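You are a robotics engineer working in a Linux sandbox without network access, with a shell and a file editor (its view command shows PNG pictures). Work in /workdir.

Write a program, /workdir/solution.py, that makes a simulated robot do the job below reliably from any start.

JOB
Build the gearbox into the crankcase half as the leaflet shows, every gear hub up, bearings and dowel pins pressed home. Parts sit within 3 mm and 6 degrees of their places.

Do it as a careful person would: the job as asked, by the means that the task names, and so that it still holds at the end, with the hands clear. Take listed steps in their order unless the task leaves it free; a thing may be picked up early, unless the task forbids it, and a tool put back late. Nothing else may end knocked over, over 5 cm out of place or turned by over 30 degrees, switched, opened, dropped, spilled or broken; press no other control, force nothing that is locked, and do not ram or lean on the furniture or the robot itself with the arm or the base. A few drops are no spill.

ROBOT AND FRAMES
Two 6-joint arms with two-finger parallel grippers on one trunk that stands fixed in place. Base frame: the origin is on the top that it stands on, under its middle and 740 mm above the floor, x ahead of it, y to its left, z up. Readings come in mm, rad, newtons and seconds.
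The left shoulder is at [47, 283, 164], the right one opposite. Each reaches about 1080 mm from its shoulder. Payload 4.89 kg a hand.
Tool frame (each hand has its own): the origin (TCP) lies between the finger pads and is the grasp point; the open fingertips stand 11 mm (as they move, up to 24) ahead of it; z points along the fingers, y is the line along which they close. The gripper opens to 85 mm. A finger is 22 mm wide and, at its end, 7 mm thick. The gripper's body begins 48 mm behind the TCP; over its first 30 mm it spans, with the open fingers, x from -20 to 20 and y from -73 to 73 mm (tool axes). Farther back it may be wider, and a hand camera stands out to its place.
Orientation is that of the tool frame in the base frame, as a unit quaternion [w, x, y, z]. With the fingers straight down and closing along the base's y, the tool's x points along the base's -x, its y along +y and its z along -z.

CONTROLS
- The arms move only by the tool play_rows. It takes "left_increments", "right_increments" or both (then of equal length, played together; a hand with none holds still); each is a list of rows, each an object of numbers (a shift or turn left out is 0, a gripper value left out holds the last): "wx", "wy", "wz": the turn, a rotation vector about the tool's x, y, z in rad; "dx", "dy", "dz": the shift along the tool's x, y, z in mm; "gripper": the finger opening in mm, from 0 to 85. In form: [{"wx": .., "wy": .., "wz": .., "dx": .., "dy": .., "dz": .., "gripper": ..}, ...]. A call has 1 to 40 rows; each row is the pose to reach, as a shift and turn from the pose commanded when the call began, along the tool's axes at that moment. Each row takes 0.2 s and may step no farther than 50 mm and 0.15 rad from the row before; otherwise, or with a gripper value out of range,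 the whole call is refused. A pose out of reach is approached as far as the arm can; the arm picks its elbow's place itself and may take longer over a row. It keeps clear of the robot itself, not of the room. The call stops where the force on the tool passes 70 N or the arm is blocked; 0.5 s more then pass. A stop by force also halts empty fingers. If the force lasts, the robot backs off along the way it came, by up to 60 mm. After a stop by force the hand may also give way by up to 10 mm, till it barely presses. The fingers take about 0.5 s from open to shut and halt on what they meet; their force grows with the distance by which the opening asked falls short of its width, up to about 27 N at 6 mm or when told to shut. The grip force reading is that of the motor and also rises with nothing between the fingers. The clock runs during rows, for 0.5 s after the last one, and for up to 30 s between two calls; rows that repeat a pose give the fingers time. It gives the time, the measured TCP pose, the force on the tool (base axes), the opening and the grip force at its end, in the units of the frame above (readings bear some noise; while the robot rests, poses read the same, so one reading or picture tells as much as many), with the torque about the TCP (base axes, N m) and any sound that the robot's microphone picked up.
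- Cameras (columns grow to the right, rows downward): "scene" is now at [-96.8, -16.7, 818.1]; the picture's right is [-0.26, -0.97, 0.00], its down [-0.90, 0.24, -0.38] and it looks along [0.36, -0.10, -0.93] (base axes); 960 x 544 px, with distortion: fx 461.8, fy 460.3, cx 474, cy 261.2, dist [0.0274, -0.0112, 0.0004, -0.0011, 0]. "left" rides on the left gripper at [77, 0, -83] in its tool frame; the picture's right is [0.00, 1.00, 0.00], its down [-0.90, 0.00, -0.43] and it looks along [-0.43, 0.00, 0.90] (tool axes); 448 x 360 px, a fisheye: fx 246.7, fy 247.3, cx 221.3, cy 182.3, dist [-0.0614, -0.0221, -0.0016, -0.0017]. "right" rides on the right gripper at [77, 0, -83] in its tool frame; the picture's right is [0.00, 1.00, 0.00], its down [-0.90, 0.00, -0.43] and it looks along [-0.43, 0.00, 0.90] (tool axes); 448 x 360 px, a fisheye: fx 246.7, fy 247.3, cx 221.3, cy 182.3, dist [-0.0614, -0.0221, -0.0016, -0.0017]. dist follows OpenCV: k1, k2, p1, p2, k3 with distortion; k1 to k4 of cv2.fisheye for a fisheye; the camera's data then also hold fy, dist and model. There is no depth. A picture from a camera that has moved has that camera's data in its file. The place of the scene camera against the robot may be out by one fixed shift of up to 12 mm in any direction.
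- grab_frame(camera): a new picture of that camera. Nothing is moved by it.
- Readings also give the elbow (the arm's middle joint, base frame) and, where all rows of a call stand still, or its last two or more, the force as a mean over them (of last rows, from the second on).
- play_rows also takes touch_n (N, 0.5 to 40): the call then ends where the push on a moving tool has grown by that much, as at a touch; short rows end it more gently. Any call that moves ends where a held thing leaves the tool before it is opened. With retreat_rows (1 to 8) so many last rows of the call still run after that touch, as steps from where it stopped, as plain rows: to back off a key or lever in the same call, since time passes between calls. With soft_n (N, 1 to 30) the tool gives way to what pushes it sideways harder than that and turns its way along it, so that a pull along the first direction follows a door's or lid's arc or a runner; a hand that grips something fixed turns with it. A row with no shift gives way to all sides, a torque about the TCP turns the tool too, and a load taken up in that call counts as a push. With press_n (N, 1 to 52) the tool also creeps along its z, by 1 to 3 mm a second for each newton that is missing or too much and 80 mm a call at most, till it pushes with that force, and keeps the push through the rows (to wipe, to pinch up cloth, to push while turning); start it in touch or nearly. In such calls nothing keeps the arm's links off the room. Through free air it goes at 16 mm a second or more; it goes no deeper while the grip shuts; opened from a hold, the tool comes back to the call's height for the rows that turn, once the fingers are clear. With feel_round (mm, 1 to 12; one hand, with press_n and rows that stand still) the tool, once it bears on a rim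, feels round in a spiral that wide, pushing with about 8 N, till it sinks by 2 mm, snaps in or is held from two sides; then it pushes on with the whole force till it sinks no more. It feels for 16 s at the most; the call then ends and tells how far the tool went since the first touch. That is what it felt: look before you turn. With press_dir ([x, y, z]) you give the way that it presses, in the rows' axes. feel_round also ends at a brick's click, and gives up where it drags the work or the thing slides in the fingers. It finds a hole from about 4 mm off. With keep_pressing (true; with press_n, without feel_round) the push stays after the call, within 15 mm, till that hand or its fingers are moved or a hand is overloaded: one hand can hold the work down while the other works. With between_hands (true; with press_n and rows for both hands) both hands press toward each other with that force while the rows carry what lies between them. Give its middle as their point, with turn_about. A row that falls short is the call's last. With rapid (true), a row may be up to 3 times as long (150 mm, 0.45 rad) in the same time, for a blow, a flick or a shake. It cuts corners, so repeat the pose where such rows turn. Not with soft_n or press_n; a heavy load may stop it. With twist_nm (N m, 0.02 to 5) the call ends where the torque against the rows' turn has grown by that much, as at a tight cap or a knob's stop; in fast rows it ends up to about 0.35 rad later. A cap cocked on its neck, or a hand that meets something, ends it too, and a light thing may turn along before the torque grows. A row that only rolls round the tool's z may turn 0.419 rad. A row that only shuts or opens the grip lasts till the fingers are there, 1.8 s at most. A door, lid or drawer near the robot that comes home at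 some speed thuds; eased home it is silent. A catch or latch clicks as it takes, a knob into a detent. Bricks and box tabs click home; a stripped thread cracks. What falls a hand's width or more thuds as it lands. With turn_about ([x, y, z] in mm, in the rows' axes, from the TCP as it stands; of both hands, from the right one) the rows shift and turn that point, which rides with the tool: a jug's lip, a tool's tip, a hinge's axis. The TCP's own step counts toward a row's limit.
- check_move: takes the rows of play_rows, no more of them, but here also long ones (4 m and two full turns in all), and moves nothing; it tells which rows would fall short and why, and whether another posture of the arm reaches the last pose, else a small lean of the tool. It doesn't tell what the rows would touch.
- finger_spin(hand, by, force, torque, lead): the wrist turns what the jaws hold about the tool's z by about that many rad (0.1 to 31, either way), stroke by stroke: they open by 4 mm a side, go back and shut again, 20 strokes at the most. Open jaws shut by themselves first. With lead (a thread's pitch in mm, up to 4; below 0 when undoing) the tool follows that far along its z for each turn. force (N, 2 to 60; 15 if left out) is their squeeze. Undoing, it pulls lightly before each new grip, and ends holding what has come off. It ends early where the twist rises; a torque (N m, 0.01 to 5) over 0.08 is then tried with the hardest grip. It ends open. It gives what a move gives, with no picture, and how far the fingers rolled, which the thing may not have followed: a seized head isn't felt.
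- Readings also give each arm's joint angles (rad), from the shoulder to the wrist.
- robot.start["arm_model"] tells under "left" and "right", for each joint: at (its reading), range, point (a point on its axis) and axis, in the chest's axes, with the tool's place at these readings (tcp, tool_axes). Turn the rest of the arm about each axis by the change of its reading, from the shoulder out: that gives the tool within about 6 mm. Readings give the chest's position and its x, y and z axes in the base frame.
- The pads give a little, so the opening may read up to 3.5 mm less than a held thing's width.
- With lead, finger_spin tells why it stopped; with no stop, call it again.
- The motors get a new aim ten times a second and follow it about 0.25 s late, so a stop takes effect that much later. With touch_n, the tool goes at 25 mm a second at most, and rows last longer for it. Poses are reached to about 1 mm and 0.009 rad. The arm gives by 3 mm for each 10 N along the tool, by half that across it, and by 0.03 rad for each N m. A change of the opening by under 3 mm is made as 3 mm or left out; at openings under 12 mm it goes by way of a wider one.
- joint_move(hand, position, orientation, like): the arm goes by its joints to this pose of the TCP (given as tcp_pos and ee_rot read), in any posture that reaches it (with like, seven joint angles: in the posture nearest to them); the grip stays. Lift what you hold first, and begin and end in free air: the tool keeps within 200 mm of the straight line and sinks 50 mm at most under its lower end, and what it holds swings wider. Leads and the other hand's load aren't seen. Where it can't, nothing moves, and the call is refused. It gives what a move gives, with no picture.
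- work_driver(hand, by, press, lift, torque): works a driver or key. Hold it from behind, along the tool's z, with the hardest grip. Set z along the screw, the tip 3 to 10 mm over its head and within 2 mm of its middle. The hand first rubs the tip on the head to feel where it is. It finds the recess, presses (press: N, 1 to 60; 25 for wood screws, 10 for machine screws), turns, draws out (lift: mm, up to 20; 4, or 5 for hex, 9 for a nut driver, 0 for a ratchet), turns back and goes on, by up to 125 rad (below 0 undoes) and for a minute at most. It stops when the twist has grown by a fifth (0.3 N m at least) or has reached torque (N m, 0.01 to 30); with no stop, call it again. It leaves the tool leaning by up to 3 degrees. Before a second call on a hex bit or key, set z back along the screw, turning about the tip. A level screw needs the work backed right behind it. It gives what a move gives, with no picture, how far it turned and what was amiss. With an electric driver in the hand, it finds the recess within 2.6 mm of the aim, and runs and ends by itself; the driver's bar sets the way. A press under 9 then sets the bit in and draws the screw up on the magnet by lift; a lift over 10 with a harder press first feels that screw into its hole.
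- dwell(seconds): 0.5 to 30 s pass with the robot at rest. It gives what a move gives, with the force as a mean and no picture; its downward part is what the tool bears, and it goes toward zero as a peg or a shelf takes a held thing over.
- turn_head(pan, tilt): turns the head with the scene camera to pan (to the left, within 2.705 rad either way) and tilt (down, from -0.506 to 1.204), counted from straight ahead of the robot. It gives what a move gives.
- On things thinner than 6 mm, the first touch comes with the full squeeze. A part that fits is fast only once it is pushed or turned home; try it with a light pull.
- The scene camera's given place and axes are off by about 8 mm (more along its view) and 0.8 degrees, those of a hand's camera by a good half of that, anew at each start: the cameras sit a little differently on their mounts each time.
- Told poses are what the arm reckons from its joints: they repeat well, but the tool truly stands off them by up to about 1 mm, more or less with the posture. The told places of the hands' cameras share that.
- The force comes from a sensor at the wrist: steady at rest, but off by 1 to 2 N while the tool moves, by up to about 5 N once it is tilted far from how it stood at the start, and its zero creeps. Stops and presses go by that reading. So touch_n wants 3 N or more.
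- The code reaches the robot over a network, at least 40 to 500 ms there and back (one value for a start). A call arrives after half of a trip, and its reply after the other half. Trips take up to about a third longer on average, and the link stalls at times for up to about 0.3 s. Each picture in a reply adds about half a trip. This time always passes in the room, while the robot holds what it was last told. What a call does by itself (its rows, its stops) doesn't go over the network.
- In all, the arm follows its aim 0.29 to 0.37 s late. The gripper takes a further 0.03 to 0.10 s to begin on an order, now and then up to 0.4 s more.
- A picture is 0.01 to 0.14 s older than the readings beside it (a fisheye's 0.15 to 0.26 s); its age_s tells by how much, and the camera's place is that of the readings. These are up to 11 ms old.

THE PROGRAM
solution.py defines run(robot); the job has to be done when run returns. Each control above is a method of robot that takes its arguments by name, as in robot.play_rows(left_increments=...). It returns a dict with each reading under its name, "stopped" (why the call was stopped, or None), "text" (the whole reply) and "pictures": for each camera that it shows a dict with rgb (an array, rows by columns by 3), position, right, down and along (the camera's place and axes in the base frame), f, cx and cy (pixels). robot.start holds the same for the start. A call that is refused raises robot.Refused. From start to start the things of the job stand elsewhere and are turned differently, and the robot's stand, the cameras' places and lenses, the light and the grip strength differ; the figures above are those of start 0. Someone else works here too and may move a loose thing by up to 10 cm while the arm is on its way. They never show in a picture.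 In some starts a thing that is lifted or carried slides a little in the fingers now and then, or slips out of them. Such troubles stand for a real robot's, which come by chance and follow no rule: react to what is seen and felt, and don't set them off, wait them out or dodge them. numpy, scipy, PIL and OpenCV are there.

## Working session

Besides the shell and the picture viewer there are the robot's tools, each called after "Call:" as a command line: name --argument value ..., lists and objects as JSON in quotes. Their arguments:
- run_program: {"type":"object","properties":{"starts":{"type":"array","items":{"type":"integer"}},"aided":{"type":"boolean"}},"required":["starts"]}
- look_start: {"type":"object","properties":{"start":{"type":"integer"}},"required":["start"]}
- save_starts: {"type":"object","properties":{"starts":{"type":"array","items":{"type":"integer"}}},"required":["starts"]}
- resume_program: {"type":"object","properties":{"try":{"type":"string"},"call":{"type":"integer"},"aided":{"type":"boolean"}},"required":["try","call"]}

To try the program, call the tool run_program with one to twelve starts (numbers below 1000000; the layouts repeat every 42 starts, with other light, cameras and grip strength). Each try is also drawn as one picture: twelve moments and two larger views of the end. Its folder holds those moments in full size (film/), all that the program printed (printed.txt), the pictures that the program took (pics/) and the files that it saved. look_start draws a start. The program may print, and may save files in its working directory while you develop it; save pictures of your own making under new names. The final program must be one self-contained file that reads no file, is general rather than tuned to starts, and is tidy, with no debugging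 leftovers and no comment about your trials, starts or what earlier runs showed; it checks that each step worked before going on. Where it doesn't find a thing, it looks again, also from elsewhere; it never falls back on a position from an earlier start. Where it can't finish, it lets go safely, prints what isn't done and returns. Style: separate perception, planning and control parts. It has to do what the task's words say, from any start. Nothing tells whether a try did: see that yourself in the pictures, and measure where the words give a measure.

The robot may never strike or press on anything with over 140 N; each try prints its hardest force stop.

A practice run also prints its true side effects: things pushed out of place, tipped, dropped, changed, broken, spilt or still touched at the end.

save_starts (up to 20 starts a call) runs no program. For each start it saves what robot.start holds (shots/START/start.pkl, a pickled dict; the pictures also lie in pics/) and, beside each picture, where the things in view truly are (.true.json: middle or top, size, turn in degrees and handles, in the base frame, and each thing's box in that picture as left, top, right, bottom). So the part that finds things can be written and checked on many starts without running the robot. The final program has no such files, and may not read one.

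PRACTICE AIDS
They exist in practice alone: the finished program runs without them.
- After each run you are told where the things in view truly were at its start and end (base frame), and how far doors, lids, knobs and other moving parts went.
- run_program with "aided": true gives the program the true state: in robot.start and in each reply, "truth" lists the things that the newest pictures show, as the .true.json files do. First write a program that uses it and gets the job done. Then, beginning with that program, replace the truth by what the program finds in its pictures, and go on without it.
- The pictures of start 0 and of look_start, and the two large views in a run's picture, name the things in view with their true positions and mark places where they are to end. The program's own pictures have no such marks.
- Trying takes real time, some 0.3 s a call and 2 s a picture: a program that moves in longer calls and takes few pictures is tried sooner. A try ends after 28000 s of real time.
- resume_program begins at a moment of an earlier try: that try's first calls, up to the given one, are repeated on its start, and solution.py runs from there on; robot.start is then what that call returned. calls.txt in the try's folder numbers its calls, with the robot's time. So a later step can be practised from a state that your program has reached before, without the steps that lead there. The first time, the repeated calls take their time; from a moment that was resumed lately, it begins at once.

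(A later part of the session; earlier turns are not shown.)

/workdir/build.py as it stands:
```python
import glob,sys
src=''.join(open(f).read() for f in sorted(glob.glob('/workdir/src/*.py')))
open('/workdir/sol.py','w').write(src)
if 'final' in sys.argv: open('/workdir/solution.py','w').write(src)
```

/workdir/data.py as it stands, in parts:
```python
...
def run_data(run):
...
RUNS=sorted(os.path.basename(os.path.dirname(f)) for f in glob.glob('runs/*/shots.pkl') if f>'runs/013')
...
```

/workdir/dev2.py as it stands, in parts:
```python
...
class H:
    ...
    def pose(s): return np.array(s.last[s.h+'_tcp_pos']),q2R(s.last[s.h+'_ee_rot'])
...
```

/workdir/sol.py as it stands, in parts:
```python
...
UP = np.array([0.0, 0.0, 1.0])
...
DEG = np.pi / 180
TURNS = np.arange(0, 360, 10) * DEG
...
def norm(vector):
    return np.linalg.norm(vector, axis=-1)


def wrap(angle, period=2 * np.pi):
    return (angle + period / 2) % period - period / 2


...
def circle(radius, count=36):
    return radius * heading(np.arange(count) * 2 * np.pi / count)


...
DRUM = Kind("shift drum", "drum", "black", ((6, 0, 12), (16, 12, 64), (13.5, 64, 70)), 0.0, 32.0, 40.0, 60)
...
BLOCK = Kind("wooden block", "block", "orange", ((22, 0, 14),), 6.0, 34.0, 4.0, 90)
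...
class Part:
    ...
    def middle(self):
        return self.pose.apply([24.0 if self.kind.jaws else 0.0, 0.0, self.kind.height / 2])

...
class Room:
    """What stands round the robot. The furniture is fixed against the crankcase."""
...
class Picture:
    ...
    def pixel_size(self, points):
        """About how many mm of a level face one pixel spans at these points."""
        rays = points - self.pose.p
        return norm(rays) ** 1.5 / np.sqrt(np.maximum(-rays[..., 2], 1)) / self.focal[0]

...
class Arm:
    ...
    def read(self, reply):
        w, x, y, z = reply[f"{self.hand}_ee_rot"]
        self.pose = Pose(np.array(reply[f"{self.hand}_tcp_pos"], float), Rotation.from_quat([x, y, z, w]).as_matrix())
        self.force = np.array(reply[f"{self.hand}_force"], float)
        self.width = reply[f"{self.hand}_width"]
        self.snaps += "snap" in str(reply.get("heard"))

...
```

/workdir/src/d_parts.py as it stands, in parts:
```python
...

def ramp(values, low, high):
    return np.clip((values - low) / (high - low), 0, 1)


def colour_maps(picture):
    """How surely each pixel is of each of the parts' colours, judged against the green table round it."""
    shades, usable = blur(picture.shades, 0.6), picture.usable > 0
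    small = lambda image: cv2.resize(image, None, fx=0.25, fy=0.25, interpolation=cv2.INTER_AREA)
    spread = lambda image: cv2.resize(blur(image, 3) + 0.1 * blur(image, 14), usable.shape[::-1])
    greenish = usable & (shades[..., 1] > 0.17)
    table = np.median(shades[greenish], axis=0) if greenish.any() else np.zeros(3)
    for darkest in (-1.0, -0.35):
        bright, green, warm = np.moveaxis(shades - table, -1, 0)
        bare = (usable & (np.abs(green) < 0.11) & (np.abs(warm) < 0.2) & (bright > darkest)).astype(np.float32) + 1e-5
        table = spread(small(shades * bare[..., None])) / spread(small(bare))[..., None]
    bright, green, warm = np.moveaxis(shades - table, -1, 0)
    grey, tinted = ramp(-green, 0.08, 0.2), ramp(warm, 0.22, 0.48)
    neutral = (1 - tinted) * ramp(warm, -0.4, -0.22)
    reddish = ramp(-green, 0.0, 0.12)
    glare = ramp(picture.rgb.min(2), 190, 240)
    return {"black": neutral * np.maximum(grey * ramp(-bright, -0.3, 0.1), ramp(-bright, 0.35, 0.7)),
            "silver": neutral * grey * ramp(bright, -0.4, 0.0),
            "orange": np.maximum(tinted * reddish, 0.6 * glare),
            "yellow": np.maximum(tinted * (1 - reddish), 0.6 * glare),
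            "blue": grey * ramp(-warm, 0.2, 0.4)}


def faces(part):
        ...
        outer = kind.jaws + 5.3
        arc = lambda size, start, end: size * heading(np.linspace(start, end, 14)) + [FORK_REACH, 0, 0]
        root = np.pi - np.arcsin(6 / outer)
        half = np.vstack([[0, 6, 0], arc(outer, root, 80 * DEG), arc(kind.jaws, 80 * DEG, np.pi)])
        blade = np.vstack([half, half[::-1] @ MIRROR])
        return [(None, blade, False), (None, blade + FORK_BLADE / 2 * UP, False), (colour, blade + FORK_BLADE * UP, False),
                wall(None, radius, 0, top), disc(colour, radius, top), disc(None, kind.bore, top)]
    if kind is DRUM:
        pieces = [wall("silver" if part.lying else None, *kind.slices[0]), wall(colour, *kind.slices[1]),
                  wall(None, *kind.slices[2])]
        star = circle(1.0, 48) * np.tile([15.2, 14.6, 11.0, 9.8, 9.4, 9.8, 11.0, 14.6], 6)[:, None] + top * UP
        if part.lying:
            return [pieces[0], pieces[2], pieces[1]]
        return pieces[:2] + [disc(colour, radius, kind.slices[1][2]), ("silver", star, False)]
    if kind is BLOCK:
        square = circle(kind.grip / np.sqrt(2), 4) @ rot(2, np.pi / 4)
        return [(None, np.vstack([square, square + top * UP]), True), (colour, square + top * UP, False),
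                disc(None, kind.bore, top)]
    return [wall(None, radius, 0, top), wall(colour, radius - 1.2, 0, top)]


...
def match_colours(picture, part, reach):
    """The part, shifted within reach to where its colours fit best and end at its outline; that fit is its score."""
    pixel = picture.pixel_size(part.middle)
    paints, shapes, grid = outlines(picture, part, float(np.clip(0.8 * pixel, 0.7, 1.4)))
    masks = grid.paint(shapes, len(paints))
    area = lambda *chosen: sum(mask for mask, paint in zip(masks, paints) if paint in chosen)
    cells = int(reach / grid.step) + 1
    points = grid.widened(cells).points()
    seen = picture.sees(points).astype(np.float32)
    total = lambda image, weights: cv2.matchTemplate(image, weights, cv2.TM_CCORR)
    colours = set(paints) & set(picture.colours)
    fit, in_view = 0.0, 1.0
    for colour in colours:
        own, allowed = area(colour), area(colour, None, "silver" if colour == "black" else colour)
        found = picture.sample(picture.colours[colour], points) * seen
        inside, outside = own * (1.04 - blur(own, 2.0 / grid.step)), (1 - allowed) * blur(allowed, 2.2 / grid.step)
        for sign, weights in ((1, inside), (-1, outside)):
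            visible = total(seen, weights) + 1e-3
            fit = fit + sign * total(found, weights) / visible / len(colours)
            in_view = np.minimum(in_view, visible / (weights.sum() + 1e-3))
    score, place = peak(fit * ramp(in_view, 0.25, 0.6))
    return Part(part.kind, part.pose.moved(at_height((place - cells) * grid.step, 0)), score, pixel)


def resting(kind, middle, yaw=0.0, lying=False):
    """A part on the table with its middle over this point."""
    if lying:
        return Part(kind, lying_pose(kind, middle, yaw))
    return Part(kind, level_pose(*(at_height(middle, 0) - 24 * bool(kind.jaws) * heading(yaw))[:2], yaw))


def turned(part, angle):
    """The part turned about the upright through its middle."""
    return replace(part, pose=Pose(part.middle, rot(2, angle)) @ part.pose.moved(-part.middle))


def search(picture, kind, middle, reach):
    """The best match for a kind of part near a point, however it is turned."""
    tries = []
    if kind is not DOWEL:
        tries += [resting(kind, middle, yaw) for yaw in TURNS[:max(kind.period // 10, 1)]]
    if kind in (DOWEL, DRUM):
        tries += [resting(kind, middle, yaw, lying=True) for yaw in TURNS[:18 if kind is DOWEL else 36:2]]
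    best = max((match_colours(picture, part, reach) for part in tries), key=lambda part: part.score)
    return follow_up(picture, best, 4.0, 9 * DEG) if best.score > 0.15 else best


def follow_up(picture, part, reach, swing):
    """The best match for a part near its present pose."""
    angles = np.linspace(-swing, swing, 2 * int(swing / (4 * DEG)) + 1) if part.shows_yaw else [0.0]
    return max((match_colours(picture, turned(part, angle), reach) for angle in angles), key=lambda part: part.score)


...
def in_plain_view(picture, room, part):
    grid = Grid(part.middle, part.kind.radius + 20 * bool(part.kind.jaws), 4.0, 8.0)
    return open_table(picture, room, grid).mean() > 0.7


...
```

View /workdir/v/a.png

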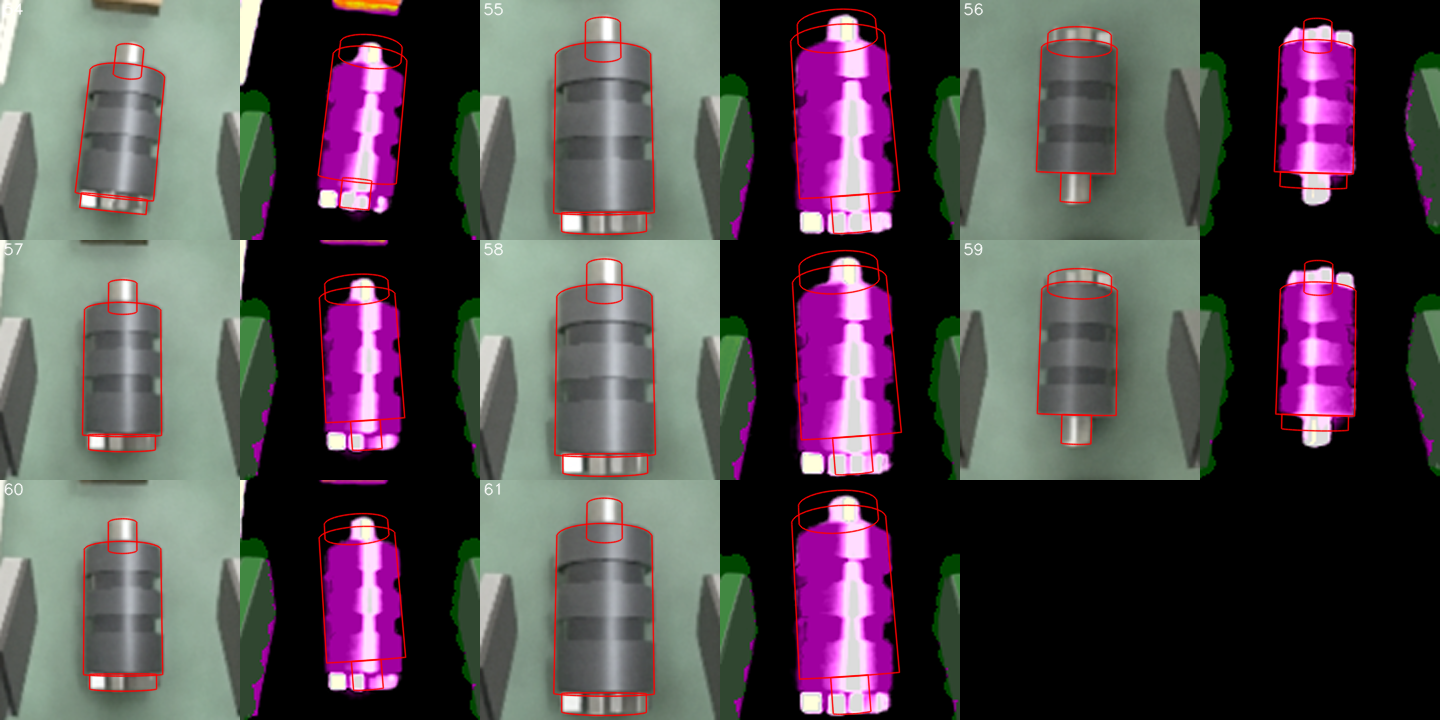

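```bash
cd /workdir && python - <<'EOF'
f='src/d_parts.py'; s=open(f).read()
s=s.replace('''    return {"black": neutral * np.maximum(grey * ramp(-bright, -0.3, 0.1), ramp(-bright, 0.35, 0.7)),
            "silver": neutral * grey * ramp(bright, -0.4, 0.0),
''','''    return {"black": neutral * np.maximum(grey * ramp(-bright, -0.3, 0.1), ramp(-bright, 0.35, 0.7)),
            "silver": neutral * grey * ramp(bright, -0.4, 0.0),
            "metal": neutral * np.maximum(grey, ramp(-bright, 0.35, 0.7)),
''')
old=s[s.index('        pieces = [wall("silver" if part.lying'):s.index("    if kind is BLOCK:")]
new='''        spigot, body, crown = kind.slices
        if part.lying:
            return [wall("silver", *spigot), wall("silver", *crown), wall("metal", *body)]
        star = circle(1.0, 48) * np.tile([15.2, 14.6, 11.0, 9.8, 9.4, 9.8, 11.0, 14.6], 6)[:, None] + top * UP
        return [wall(None, *spigot), wall("metal", *body), disc("metal", radius, body[2]), ("silver", star, False)]
'''
s=s.replace(old,new)
s=s.replace('''        own, allowed = area(colour), area(colour, None, "silver" if colour == "black" else colour)
''','''        own, allowed = area(colour), area(colour, None, *AKIN.get(colour, ()))
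''')
s=s.replace('''def ramp(values, low, high):''','''AKIN = {"black": ["silver"], "metal": ["silver"], "silver": ["metal"]}      # faces that may show a colour too


def ramp(values, low, high):''')
s=s.replace('''    return follow_up(picture, best, 4.0, 9 * DEG) if best.score > 0.15 else best
''','''    if best.score < 0.15:
        return best
    ways = [best, turned(best, np.pi)] if kind is DRUM and best.lying else [best]
    return max((follow_up(picture, part, 6.0, 9 * DEG) for part in ways), key=lambda part: part.score)
''')
open(f,'w').write(s)
EOF
python build.py; cat > a9.py <<'EOF'
from data import *
import collections
R=collections.defaultdict(list)
for run in [r for r in RUNS if r>'016']:
    shots,M,pic=run_data(run)
    for i,s in enumerate(shots):
        if s['cam'] not in M or s['tag'].startswith('held'): continue
        ts=[t for t in s['truth'] or [] if t['name'] in K and t['centre'][2]<40]
        if not any(t['name']=='shift drum' for t in ts): continue
        p=pic(s); room=Room(M[s['cam']][1])
        for t in p.truth:
            px=p.pixel_size(t.middle)
            if t.middle[2]>40 or px>2.0 or not in_plain_view(p,room,t): continue
            if t.kind is DRUM:
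                up=follow_up(p,max((match_colours(p,resting(DRUM,t.middle,y),25) for y in TURNS[:6]),key=lambda q:q.score),4,9*DEG)
                ly=follow_up(p,max((match_colours(p,resting(DRUM,t.middle,y,True),25) for y in TURNS[::2]),key=lambda q:q.score),6,9*DEG)
                f=search(p,DRUM,t.middle,15)
                print(run,i,'LYING' if t.lying else 'up',round(px,1),'up %.2f ly %.2f'%(up.score,ly.score),'->',f.lying,round(norm(f.middle-t.middle),1),f.lying and round(wrap(f.yaw-t.yaw)/DEG), t.lying and round(follow_up(p,turned(t,np.pi),10,4*DEG).score,2),'el',round(np.arcsin((p.pose.p-t.middle)[2]/norm(p.pose.p-t.middle))/DEG))
            elif len(R[t.kind.name])<4: R[t.kind.name].append(round(search(p,DRUM,t.middle,15).score,2))
print(dict(R))
EOF
time python a9.py
```

```text
016_start16 14 up 1.0 up 0.80 ly 0.44 -> False 1.0 False False el 45
016_start16 15 up 1.0 up 0.52 ly 0.29 -> False 3.8 False False el 35
016_start16 31 up 1.3 up -0.00 ly 0.08 -> True 28.1 118 False el 29
016_start16 34 up 1.6 up 0.66 ly 0.46 -> False 3.0 False False el 32
016_start16 35 up 1.7 up 0.57 ly 0.21 -> False 5.5 False False el 24
016_start16 36 up 1.7 up 0.67 ly 0.52 -> False 2.9 False False el 41
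016_start16 38 up 1.7 up 0.60 ly 0.36 -> False 2.9 False False el 31
016_start16 39 up 1.8 up 0.49 ly 0.19 -> False 5.1 False False el 24
016_start16 50 up 1.0 up 0.78 ly 0.42 -> False 3.1 False False el 50
016_start16 51 up 0.9 up 0.77 ly 0.37 -> False 3.7 False False el 41
016_start16 58 up 0.8 up 0.78 ly 0.34 -> False 1.5 False False el 67
016_start16 59 up 0.7 up 0.75 ly 0.33 -> False 1.7 False False el 62
016_start2 1 LYING 1.9 up 0.25 ly 0.52 -> True 2.2 -176 0.52 el 74
016_start2 4 LYING 1.0 up 0.23 ly 0.59 -> True 1.6 179 0.6 el 71
016_start2 5 LYING 1.5 up 0.21 ly 0.51 -> True 1.5 179 0.51 el 55
016_start2 6 LYING 1.5 up 0.02 ly 0.44 -> True 8.5 -5 0.37 el 47
016_start2 7 LYING 1.5 up 0.15 ly 0.44 -> True 8.6 -1 0.21 el 54
016_start2 8 LYING 1.0 up 0.25 ly 0.54 -> True 0.9 179 0.55 el 69
016_start2 9 LYING 1.0 up 0.25 ly 0.62 -> True 0.6 179 0.62 el 68
016_start2 10 LYING 1.1 up 0.28 ly 0.59 -> True 0.6 179 0.59 el 75
016_start2 11 LYING 1.2 up 0.30 ly 0.51 -> True 1.2 179 0.51 el 54
016_start2 12 LYING 1.6 up 0.18 ly 0.43 -> True 0.7 179 0.43 el 49
016_start23 4 up 0.8 up 0.75 ly 0.26 -> False 0.9 False False el 84
016_start23 9 up 0.8 up 0.72 ly 0.25 -> False 0.9 False False el 83
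016_start23 30 up 0.6 up 0.65 ly 0.24 -> False 1.9 False False el 80
016_start23 31 up 0.5 up 0.64 ly 0.31 -> False 1.8 False False el 76
016_start23 46 up 1.3 up 0.59 ly 0.42 -> False 0.7 False False el 39
016_start23 47 up 1.3 up 0.14 ly 0.22 -> True 21.1 -132 False el 30
016_start23 54 up 0.8 up 0.60 ly 0.30 -> False 1.6 False False el 68
016_start23 55 up 0.7 up 0.50 ly 0.29 -> False 2.6 False False el 62
016_start31 9 up 1.7 up 0.22 ly 0.26 -> True 21.3 -66 False el 36
016_start31 12 up 1.7 up 0.69 ly 0.50 -> False 1.7 False False el 43
016_start31 22 up 1.8 up -0.00 ly 0.11 -> True 24.5 -135 False el 30
016_start31 34 up 1.3 up 0.08 ly 0.31 -> True 28.5 125 False el 38
016_start31 46 up 1.1 up 0.20 ly 0.27 -> True 26.4 154 False el 45
016_start31 47 up 1.0 up -0.00 ly 0.23 -> True 24.1 160 False el 36
016_start31 54 up 0.8 up 0.74 ly 0.33 -> False 0.1 False False el 63
016_start31 55 up 0.7 up 0.62 ly 0.35 -> False 1.9 False False el 56
016_start31 56 up 0.8 up 0.74 ly 0.30 -> False 1.1 False False el 68
016_start31 57 up 0.7 up 0.72 ly 0.30 -> False 1.0 False False el 63
016_start36 6 up 1.0 up 0.77 ly 0.40 -> False 0.4 False False el 56
016_start36 7 up 1.0 up 0.87 ly 0.31 -> False 0.5 False False el 85
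016_start36 8 up 1.0 up 0.77 ly 0.43 -> False 1.7 False False el 61
016_start36 11 up 0.9 up 0.82 ly 0.31 -> False 1.5 False False el 74
016_start36 12 up 1.0 up 0.79 ly 0.33 -> False 2.0 False False el 72
016_start36 14 up 0.8 up 0.77 ly 0.38 -> False 1.1 False False el 55
016_start36 15 up 0.7 up 0.72 ly 0.41 -> False 2.3 False False el 46
016_start36 48 up 1.7 up 0.48 ly 0.45 -> False 4.6 False False el 40
016_start36 50 up 1.7 up 0.48 ly 0.45 -> False 2.5 False False el 41
016_start36 52 up 1.7 up 0.49 ly 0.46 -> False 2.8 False False el 41
016_start36 54 up 1.7 up 0.48 ly 0.46 -> False 2.5 False False el 41
016_start36 60 up 0.9 up 0.78 ly 0.43 -> False 1.0 False False el 68
016_start36 61 up 0.7 up 0.79 ly 0.41 -> False 1.9 False False el 62
016_start9 2 up 1.9 up 0.63 ly 0.39 -> False 1.1 False False el 59
016_start9 54 up 0.9 up 0.80 ly 0.37 -> False 0.8 False False el 78
016_start9 55 up 0.7 up 0.78 ly 0.38 -> False 1.1 False False el 75
016_start9 56 up 0.8 up 0.79 ly 0.32 -> False 1.3 False False el 67
016_start9 57 up 0.7 up 0.79 ly 0.33 -> False 1.5 False False el 61
018_start10 2 up 1.9 up 0.65 ly 0.34 -> False 2.1 False False el 73
018_start10 10 up 1.5 up 0.67 ly 0.48 -> False 2.2 False False el 42
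018_start10 13 up 1.4 up 0.73 ly 0.47 -> False 0.8 False False el 51
018_start10 16 up 1.2 up 0.74 ly 0.42 -> False 2.7 False False el 52
018_start10 17 up 1.7 up 0.68 ly 0.56 -> False 4.1 False False el 38
018_start10 19 up 0.8 up 0.89 ly 0.30 -> False 1.6 False False el 87
018_start10 39 up 0.9 up 0.16 ly 0.37 -> True 24.3 -164 False el 53
018_start10 40 up 1.0 up 0.73 ly 0.41 -> False 0.8 False False el 49
018_start10 41 up 0.9 up 0.05 ly 0.52 -> True 19.0 -144 False el 40
018_start10 54 up 1.2 up 0.19 ly 0.30 -> True 27.0 14 False el 41
018_start10 57 up 1.0 up 0.74 ly 0.42 -> False 2.5 False False el 49
018_start10 58 up 0.9 up 0.51 ly 0.38 -> False 1.8 False False el 40
018_start10 63 up 0.6 up 0.47 ly 0.23 -> False 0.9 False False el 36
018_start10 65 up 0.8 up 0.89 ly 0.30 -> False 1.8 False False el 86
018_start10 66 up 0.9 up 0.77 ly 0.32 -> False 0.6 False False el 68
018_start10 67 up 0.7 up 0.77 ly 0.30 -> False 0.3 False False el 62
018_start15 2 LYING 1.6 up 0.28 ly 0.57 -> True 0.5 0 0.36 el 70
018_start15 6 LYING 1.5 up 0.20 ly 0.40 -> True 6.3 169 0.4 el 51
018_start15 43 LYING 1.3 up 0.23 ly 0.50 -> True 11.7 180 0.48 el 42
018_start15 44 LYING 1.3 up 0.15 ly 0.47 -> True 16.2 180 0.35 el 34
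018_start15 54 LYING 0.8 up 0.27 ly 0.65 -> True 2.6 -2 0.41 el 79
018_start15 55 LYING 0.7 up 0.28 ly 0.70 -> True 1.6 0 0.41 el 81
018_start15 56 LYING 0.8 up 0.31 ly 0.66 -> True 1.7 0 0.4 el 84
018_start15 57 LYING 0.8 up 0.27 ly 0.63 -> True 1.6 0 0.36 el 83
018_start15 58 LYING 0.7 up 0.28 ly 0.70 -> True 1.6 0 0.4 el 81
018_start15 59 LYING 0.8 up 0.31 ly 0.66 -> True 1.0 0 0.4 el 84
018_start15 60 LYING 0.8 up 0.26 ly 0.63 -> True 1.6 0 0.37 el 83
018_start15 61 LYING 0.7 up 0.28 ly 0.69 -> True 1.3 0 0.41 el 81
018_start15 68 LYING 1.1 up 0.03 ly 0.27 -> True 13.5 4 0.19 el 45
018_start2 1 LYING 1.9 up 0.25 ly 0.52 -> True 2.0 -176 0.51 el 74
018_start2 5 LYING 1.0 up 0.23 ly 0.60 -> True 2.1 179 0.61 el 72
018_start2 6 LYING 1.4 up 0.16 ly 0.48 -> True 2.0 179 0.48 el 56
018_start2 7 LYING 1.5 up 0.04 ly 0.43 -> True 12.2 -41 0.37 el 47
018_start2 8 LYING 1.5 up 0.05 ly 0.42 -> True 19.0 -21 0.21 el 53
018_start2 9 LYING 1.0 up 0.23 ly 0.54 -> True 1.7 179 0.54 el 67
018_start2 10 LYING 1.0 up 0.25 ly 0.62 -> True 0.5 179 0.61 el 67
018_start2 11 LYING 1.1 up 0.30 ly 0.60 -> True 0.3 179 0.6 el 75
018_start2 12 LYING 1.2 up 0.26 ly 0.48 -> True 0.7 179 0.5 el 55
018_start2 13 LYING 1.6 up 0.18 ly 0.38 -> True 8.8 -1 0.39 el 49
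018_start2 21 LYING 1.0 up 0.16 ly 0.52 -> True 1.7 179 0.52 el 54
018_start2 22 LYING 0.9 up 0.08 ly 0.44 -> True 1.9 179 0.43 el 46
018_start6 1 up 1.9 up 0.74 ly 0.36 -> False 3.2 False False el 73
018_start6 5 up 1.3 up 0.72 ly 0.47 -> False 3.2 False False el 42
018_start6 6 up 1.8 up 0.67 ly 0.46 -> False 4.5 False False el 41
018_start6 8 up 1.4 up 0.75 ly 0.43 -> False 1.0 False False el 57
018_start6 9 up 1.1 up 0.11 ly 0.24 -> True 26.2 119 False el 56
018_start6 10 up 1.4 up 0.72 ly 0.47 -> False 2.3 False False el 43
018_start6 11 up 1.1 up 0.81 ly 0.38 -> False 1.0 False False el 68
018_start6 12 up 1.2 up 0.70 ly 0.43 -> False 0.5 False False el 52
018_start6 14 up 1.8 up -0.00 ly 0.34 -> True 29.4 -174 False el 35
018_start6 18 up 0.9 up 0.77 ly 0.35 -> False 2.2 False False el 71
018_start6 22 up 1.1 up 0.71 ly 0.44 -> False 3.1 False False el 45
018_start6 23 up 1.0 up 0.01 ly 0.28 -> True 28.6 5 False el 36
018_start6 32 up 1.1 up 0.76 ly 0.45 -> False 1.1 False False el 44
018_start6 33 up 1.1 up 0.00 ly 0.45 -> True 29.3 -95 False el 35
018_start6 43 up 1.8 up 0.60 ly 0.26 -> False 4.9 False False el 30
018_start6 46 up 1.9 up -0.00 ly 0.16 -> True 24.7 90 False el 28
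018_start6 55 up 1.2 up 0.73 ly 0.48 -> False 1.2 False False el 40
018_start6 56 up 1.2 up 0.17 ly 0.26 -> True 34.9 130 False el 31
018_start6 59 up 0.8 up 0.86 ly 0.28 -> False 1.1 False False el 85
018_start6 60 up 0.9 up 0.77 ly 0.32 -> False 1.1 False False el 68
018_start6 61 up 0.7 up 0.78 ly 0.32 -> False 1.0 False False el 62
{'large silver gear': [0.35, 0.4, 0.23, 0.4], 'narrow shift fork': [0.0, 0.0, 0.44, 0.07], 'large ball bearing': [0.31, 0.37, 0.19, 0.4], 'small black gear': [0.22, 0.17, 0.3, 0.18], 'large black gear': [0.19, 0.23, 0.2, 0.21], 'largest black gear': [0.22, 0.22, 0.22, 0.23], 'small ball bearing': [0.24, 0.26, 0.12, 0.1], 'dowel pin': [0.0, 0.08, 0.0, 0.0], 'smallest silver gear': [0.38, 0.2, 0.26, 0.26], 'smallest black gear': [0.12, 0.16, 0.2, 0.19], 'small silver gear': [0.4, 0.33, 0.37, 0.31], 'wide shift fork': [0.03, 0.21, 0.08, 0.2], 'largest silver gear': [0.32, 0.37, 0.38, 0.26]}
real	1m48.790s
user	1m49.106s
sys	0m0.748s
```

```bash
cd /workdir && n=$(grep -n "narrow shift fork: " runs/018_start6/log.txt | head -1 | cut -d: -f1); sed -n "$n,$((n+112))p" runs/018_start6/log.txt | cut -c1-130 | sed 's/^ *//'
```

```text
narrow shift fork: left fit cost 0.0 at [368.8  59.4   8. ] drop 0.0 tilt 0 cpu 1 t 557.2
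[272] l n24 [396.8, 139.0, 137.5] F [-0.1, 0.4, 0.5] w 35.6 t 564.4  
[273] l n3 [349.2, 70.3, 107.1] F [0.2, -0.2, 0.2] w 35.6 t 565.7  
[274] pic left #46
[275] l n5 [348.9, 69.4, 63.1] F [0.0, 0.0, 0.3] w 35.6 t 569.1  
[276] pic left #47
[277] l n1 [348.0, 68.4, 62.1] F [0.0, 0.2, 0.9] w 35.6 t 571.4  
[278] l n1 [346.9, 68.4, 61.9] F [0.2, 0.0, 0.5] w 35.6 t 572.3  
found 0.72 [-1.1  2.1  0. ] -0.2 grasp z 29.9 n 8
[279] l n6t4 [347.0, 69.1, 34.0] F [-0.6, -0.4, 0.4] w 27.7 t 574.2  
[280] l n3t3 [347.2, 68.9, 29.9] F [-0.3, -0.2, 0.3] w 27.7 t 575.5  
[281] l n2 [347.2, 68.9, 30.0] F [-0.3, 0.3, 0.6] w 17.3 t 576.9  
[282] l n6 [347.2, 68.8, 104.7] F [-0.7, -0.2, -0.8] w 17.3 t 578.8  
[283] r n14 [44.4, -196.6, 592.7] F [0.1, 0.1, -1.1] w 24.8 t 582.4  
[284] l n32 [266.2, 15.6, 159.2] F [-0.1, -0.1, 0.1] w 17.3 t 589.6  
[285] l n6 [250.9, 8.1, 151.6] F [-0.2, 0.1, 0.0] w 17.3 t 591.6  
[286] l n1t6 [250.8, 7.8, 147.3] F [-0.2, -0.3, 0.0] w 17.3 t 592.5  
[287] pic left #48
[288] l n1 [250.8, 6.9, 147.0] F [-0.1, -0.1, -0.4] w 17.3 t 593.6  
[289] l n1 [250.8, 7.0, 147.9] F [-0.5, 0.0, -0.6] w 17.3 t 594.5  
inhand [ 1.4 -0.9 -0.3] 0 0
[290] l n15t10 [250.8, 6.9, 123.4] F [-0.3, 1.2, 0.3] w 17.3 t 598.3 TOUCH 
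[291] l n2 [250.8, 6.7, 123.4] F [-1.1, 5.1, 6.0] w 17.3 t 599.4  
[292] l n1 [250.9, 7.7, 122.6] F [-0.4, 1.1, 3.4] w 17.3 t 600.3  
[293] l n2t10 [250.7, 7.9, 117.3] F [0.0, 0.3, -0.1] w 17.3 t 601.4  
[294] l n2t8 [250.6, 7.8, 110.2] F [-0.2, 2.4, 0.7] w 17.3 t 602.5  
[295] l n1 [250.6, 7.8, 110.2] F [-0.3, 2.6, 0.9] w 17.3 t 603.5  
[296] l n7t5 [250.5, 8.2, 104.8] F [-0.4, 0.5, 0.5] w 17.3 t 605.3 TOUCH 
[297] l n2t8 [250.7, 8.1, 110.0] F [0.4, 2.5, -1.6] w 17.3 t 606.5  
[298] l n1 [250.5, 8.1, 110.9] F [0.2, 0.3, -0.9] w 17.3 t 607.4  
[299] l n7t5 [250.4, 8.1, 105.4] F [-0.5, 0.5, -1.6] w 17.3 t 609.2 TOUCH 
[300] l n1t8 [250.6, 7.9, 109.5] F [0.6, 2.5, -1.8] w 17.3 t 610.2  
[301] l n3 [250.4, 7.9, 110.1] F [0.6, 2.7, -1.9] w 17.3 t 611.5  
[302] l n7t5 [250.6, 8.1, 108.2] F [-0.3, 0.8, -0.9] w 17.3 t 612.9 TOUCH 
[303] l n1t8 [250.6, 8.0, 108.5] F [0.3, 3.2, -1.9] w 17.3 t 613.8  
[304] l n3 [250.4, 7.9, 108.8] F [0.0, 2.9, -1.4] w 17.3 t 615.1  
[305] l n7t5 [250.2, 8.2, 105.4] F [0.1, 0.9, -0.9] w 17.3 t 616.8 TOUCH 
[306] l n1t8 [250.3, 7.8, 109.7] F [0.6, 2.9, -1.8] w 17.3 t 617.7  
[307] l n3 [250.5, 8.3, 110.7] F [-0.3, 0.5, -0.4] w 17.3 t 619.0  
[308] l n7t5 [250.3, 8.1, 105.0] F [0.2, 0.4, 0.7] w 17.3 t 620.9 TOUCH 
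[309] l n2t8 [250.4, 7.8, 110.2] F [0.3, 2.5, -1.1] w 17.3 t 622.0  
[310] l n4 [250.6, 8.1, 110.8] F [-0.4, 0.4, -0.2] w 17.3 t 623.5  
[311] l n7t5 [250.5, 8.1, 105.8] F [-0.4, 0.5, -1.5] w 17.3 t 625.2 TOUCH 
[312] l n1t8 [250.3, 7.9, 109.3] F [-0.1, 2.5, -1.8] w 17.3 t 626.1  
[313] l n4 [250.6, 8.1, 110.1] F [0.3, 3.6, -1.8] w 17.3 t 627.7  
[314] l n7t5 [250.4, 8.2, 105.3] F [-0.1, 0.5, 0.3] w 17.3 t 629.6 TOUCH 
[315] l n1t8 [250.6, 8.0, 109.5] F [-2.2, 3.4, -1.6] w 17.3 t 630.5  
[316] l n4 [250.6, 7.9, 110.0] F [0.4, 3.1, -1.0] w 17.3 t 632.0  
[317] l n7t5 [250.5, 8.2, 105.0] F [0.2, 1.0, 1.1] w 17.3 t 633.8 TOUCH 
[318] l n2t8 [250.6, 8.0, 109.7] F [-0.2, 2.8, -1.2] w 17.3 t 635.0  
[319] l n4 [250.7, 7.9, 110.5] F [-2.1, 2.7, -0.6] w 17.3 t 636.5  
[320] l n7t5 [250.5, 8.2, 108.1] F [0.1, 0.6, -2.1] w 17.3 t 637.9 TOUCH 
[321] l n1t8 [250.6, 7.8, 109.6] F [-0.2, 3.2, -2.0] w 17.3 t 638.8  
[322] l n4 [251.0, 8.1, 110.6] F [0.8, 3.4, 0.2] w 17.3 t 640.3  
[323] l n7t5 [250.6, 8.0, 105.0] F [-0.3, 0.1, 0.5] w 17.3 t 642.2 TOUCH 
[324] l n2t8 [250.8, 8.1, 109.5] F [0.6, 2.5, -1.3] w 17.3 t 643.3  
[325] l n5 [250.9, 7.8, 110.5] F [0.4, 3.1, 0.7] w 17.3 t 645.0  
[326] l n7t5 [250.8, 8.0, 107.3] F [-0.3, 0.5, -2.2] w 17.3 t 646.6 TOUCH 
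[327] l n1t8 [250.8, 7.8, 109.6] F [0.2, -0.3, -1.6] w 17.3 t 647.5  
[328] l n5 [251.3, 8.0, 110.1] F [0.6, 2.8, 0.6] w 17.3 t 649.3  
[329] l n7t5 [251.3, 7.8, 104.8] F [-0.2, 0.5, 0.8] w 17.3 t 651.2 TOUCH 
[330] l n2t8 [251.3, 7.9, 110.3] F [0.5, 3.1, -1.9] w 17.3 t 652.4  
[331] l n5 [251.2, 7.4, 111.0] F [-0.8, -0.1, -0.1] w 17.3 t 654.1  
[332] l n7t5 [251.5, 7.5, 104.8] F [0.0, -0.4, 0.8] w 17.3 t 656.1 TOUCH 
[333] l n2t8 [251.3, 7.4, 110.6] F [-0.4, 0.0, -1.7] w 17.3 t 657.2  
the narrow shift fork's jaws do not pass the hub; trying again
[334] l n4 [251.3, 7.4, 149.6] F [-0.2, -0.1, -0.6] w 17.3 t 658.8  
[335] l n31 [386.7, 393.9, 130.6] F [0.0, -0.6, -0.2] w 17.3 t 666.0  
[336] l n7 [359.5, 459.6, 105.3] F [0.1, -0.3, 0.2] w 17.3 t 668.1  
[337] l n15t4 [359.0, 460.2, 35.4] F [-0.1, 0.0, 0.2] w 17.3 t 671.8  
[338] l n8t3 [359.0, 460.2, 30.4] F [0.3, 0.4, 1.1] w 17.3 t 674.0 TOUCH 
[339] l n1 [359.0, 460.2, 30.4] F [-0.1, 0.1, 0.7] w 17.3 t 674.9  
[340] l n2 [359.0, 460.2, 30.4] F [0.3, 0.2, 0.5] w 35.3 t 676.2  
[341] l n6 [358.8, 460.3, 98.5] F [-0.3, -0.4, 0.1] w 35.3 t 678.2  
narrow shift fork: left fit cost 0.0 at [379.7 449.1   8. ] drop 0.0 tilt 0 cpu 1 t 678.2
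[342] l n3 [359.0, 460.0, 105.5] F [-0.2, -0.3, -0.2] w 35.3 t 680.2  
[343] pic left #49
[344] l n5 [360.2, 457.8, 62.6] F [-0.1, 0.0, 0.8] w 35.3 t 683.9  
[345] pic left #50
[346] l n1 [360.3, 457.5, 61.6] F [-0.2, -0.2, 0.6] w 35.3 t 686.4  
[347] l n1 [360.2, 457.4, 61.5] F [-0.2, -0.3, 0.1] w 35.3 t 687.3  
found 0.77 [-1.1  2.2  0. ] 0.1 grasp z 29.9 n 8
[348] l n6t4 [360.6, 458.0, 33.4] F [-0.2, 0.1, 0.9] w 27.4 t 689.2  
[349] l n3t3 [360.4, 457.8, 29.4] F [0.0, -0.1, 0.6] w 27.4 t 690.5  
[350] l n2 [360.4, 457.8, 29.5] F [-0.2, 0.0, 0.7] w 17.3 t 691.8  
[351] l n6 [360.1, 457.4, 104.4] F [0.2, 0.0, -0.5] w 17.3 t 693.8  
[352] l n32 [312.3, 70.4, 158.2] F [0.6, -0.1, -0.3] w 17.3 t 701.1  
[353] l n6 [249.8, 7.8, 149.9] F [0.0, -0.1, -0.1] w 17.3 t 703.0  
[354] l n1t6 [249.8, 7.9, 146.1] F [0.1, -0.5, -0.2] w 17.3 t 703.9  
[355] pic left #51
[356] l n1 [250.8, 7.7, 145.5] F [0.2, -0.5, -0.1] w 17.3 t 705.0  
[357] l n1 [250.8, 6.7, 146.3] F [0.2, -0.3, -0.1] w 17.3 t 705.9  
inhand [ 1.  -1.7  0.4] 0 1
[358] l n16t10 [250.3, 7.5, 122.7] F [-0.4, 1.0, 0.4] w 17.3 t 709.8 TOUCH 
[359] l n2 [250.2, 7.6, 122.5] F [-1.7, 2.1, 5.0] w 17.3 t 710.9  
[360] l n1 [250.2, 7.7, 122.5] F [-1.8, 2.4, 4.8] w 17.3 t 711.8  
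[361] l n2t10 [250.0, 8.2, 116.5] F [-1.3, 0.7, -0.3] w 17.3 t 712.9  
[362] l n2t8 [249.8, 8.4, 110.1] F [-0.5, 3.8, 1.4] w 17.3 t 714.0  
[363] l n1 [249.8, 8.4, 110.0] F [-0.7, 4.0, 1.4] w 17.3 t 714.9  
[364] l n7t5 [249.7, 8.4, 105.7] F [-0.8, 1.5, -0.7] w 17.3 t 716.8 TOUCH 
[365] l n1t8 [249.7, 8.1, 108.3] F [0.2, 3.1, -1.7] w 17.3 t 717.7  
[366] l n1 [249.7, 8.0, 108.7] F [-0.4, 3.2, -1.5] w 17.3 t 718.6  
[367] l n7t5 [249.7, 8.3, 104.7] F [-0.4, 0.9, 0.4] w 17.3 t 720.4 TOUCH 
[368] l n1t8 [249.7, 8.3, 109.2] F [0.0, 3.1, -2.0] w 17.3 t 721.3  
[369] l n3 [249.7, 8.4, 109.7] F [0.0, 4.0, -1.7] w 17.3 t 722.6  
[370] l n7t5 [249.7, 8.4, 100.2] F [-0.1, 4.3, 1.8] w 17.3 t 724.7  
[371] l n1 [249.7, 8.4, 100.1] F [0.5, 3.6, -0.9] w 17.3 t 725.7  
[372] l n2 [249.8, 7.5, 99.9] F [0.2, -0.2, 0.5] w 25.2 t 727.0  
lowered in 15 calls
[373] l n5 [249.7, 7.7, 130.3] F [-0.1, -0.3, 0.2] w 25.2 t 728.8  
[374] l n2 [249.7, 7.6, 130.3] F [0.1, -0.2, 0.2] w 14.4 t 730.1  
[375] l n4t4 [249.6, 7.7, 114.9] F [-0.3, -0.3, 0.1] w 14.4 t 731.6  
[376] l n6t4 [249.8, 7.4, 108.4] F [-0.4, -0.5, 1.5] w 14.4 t 733.8 TOUCH 
```

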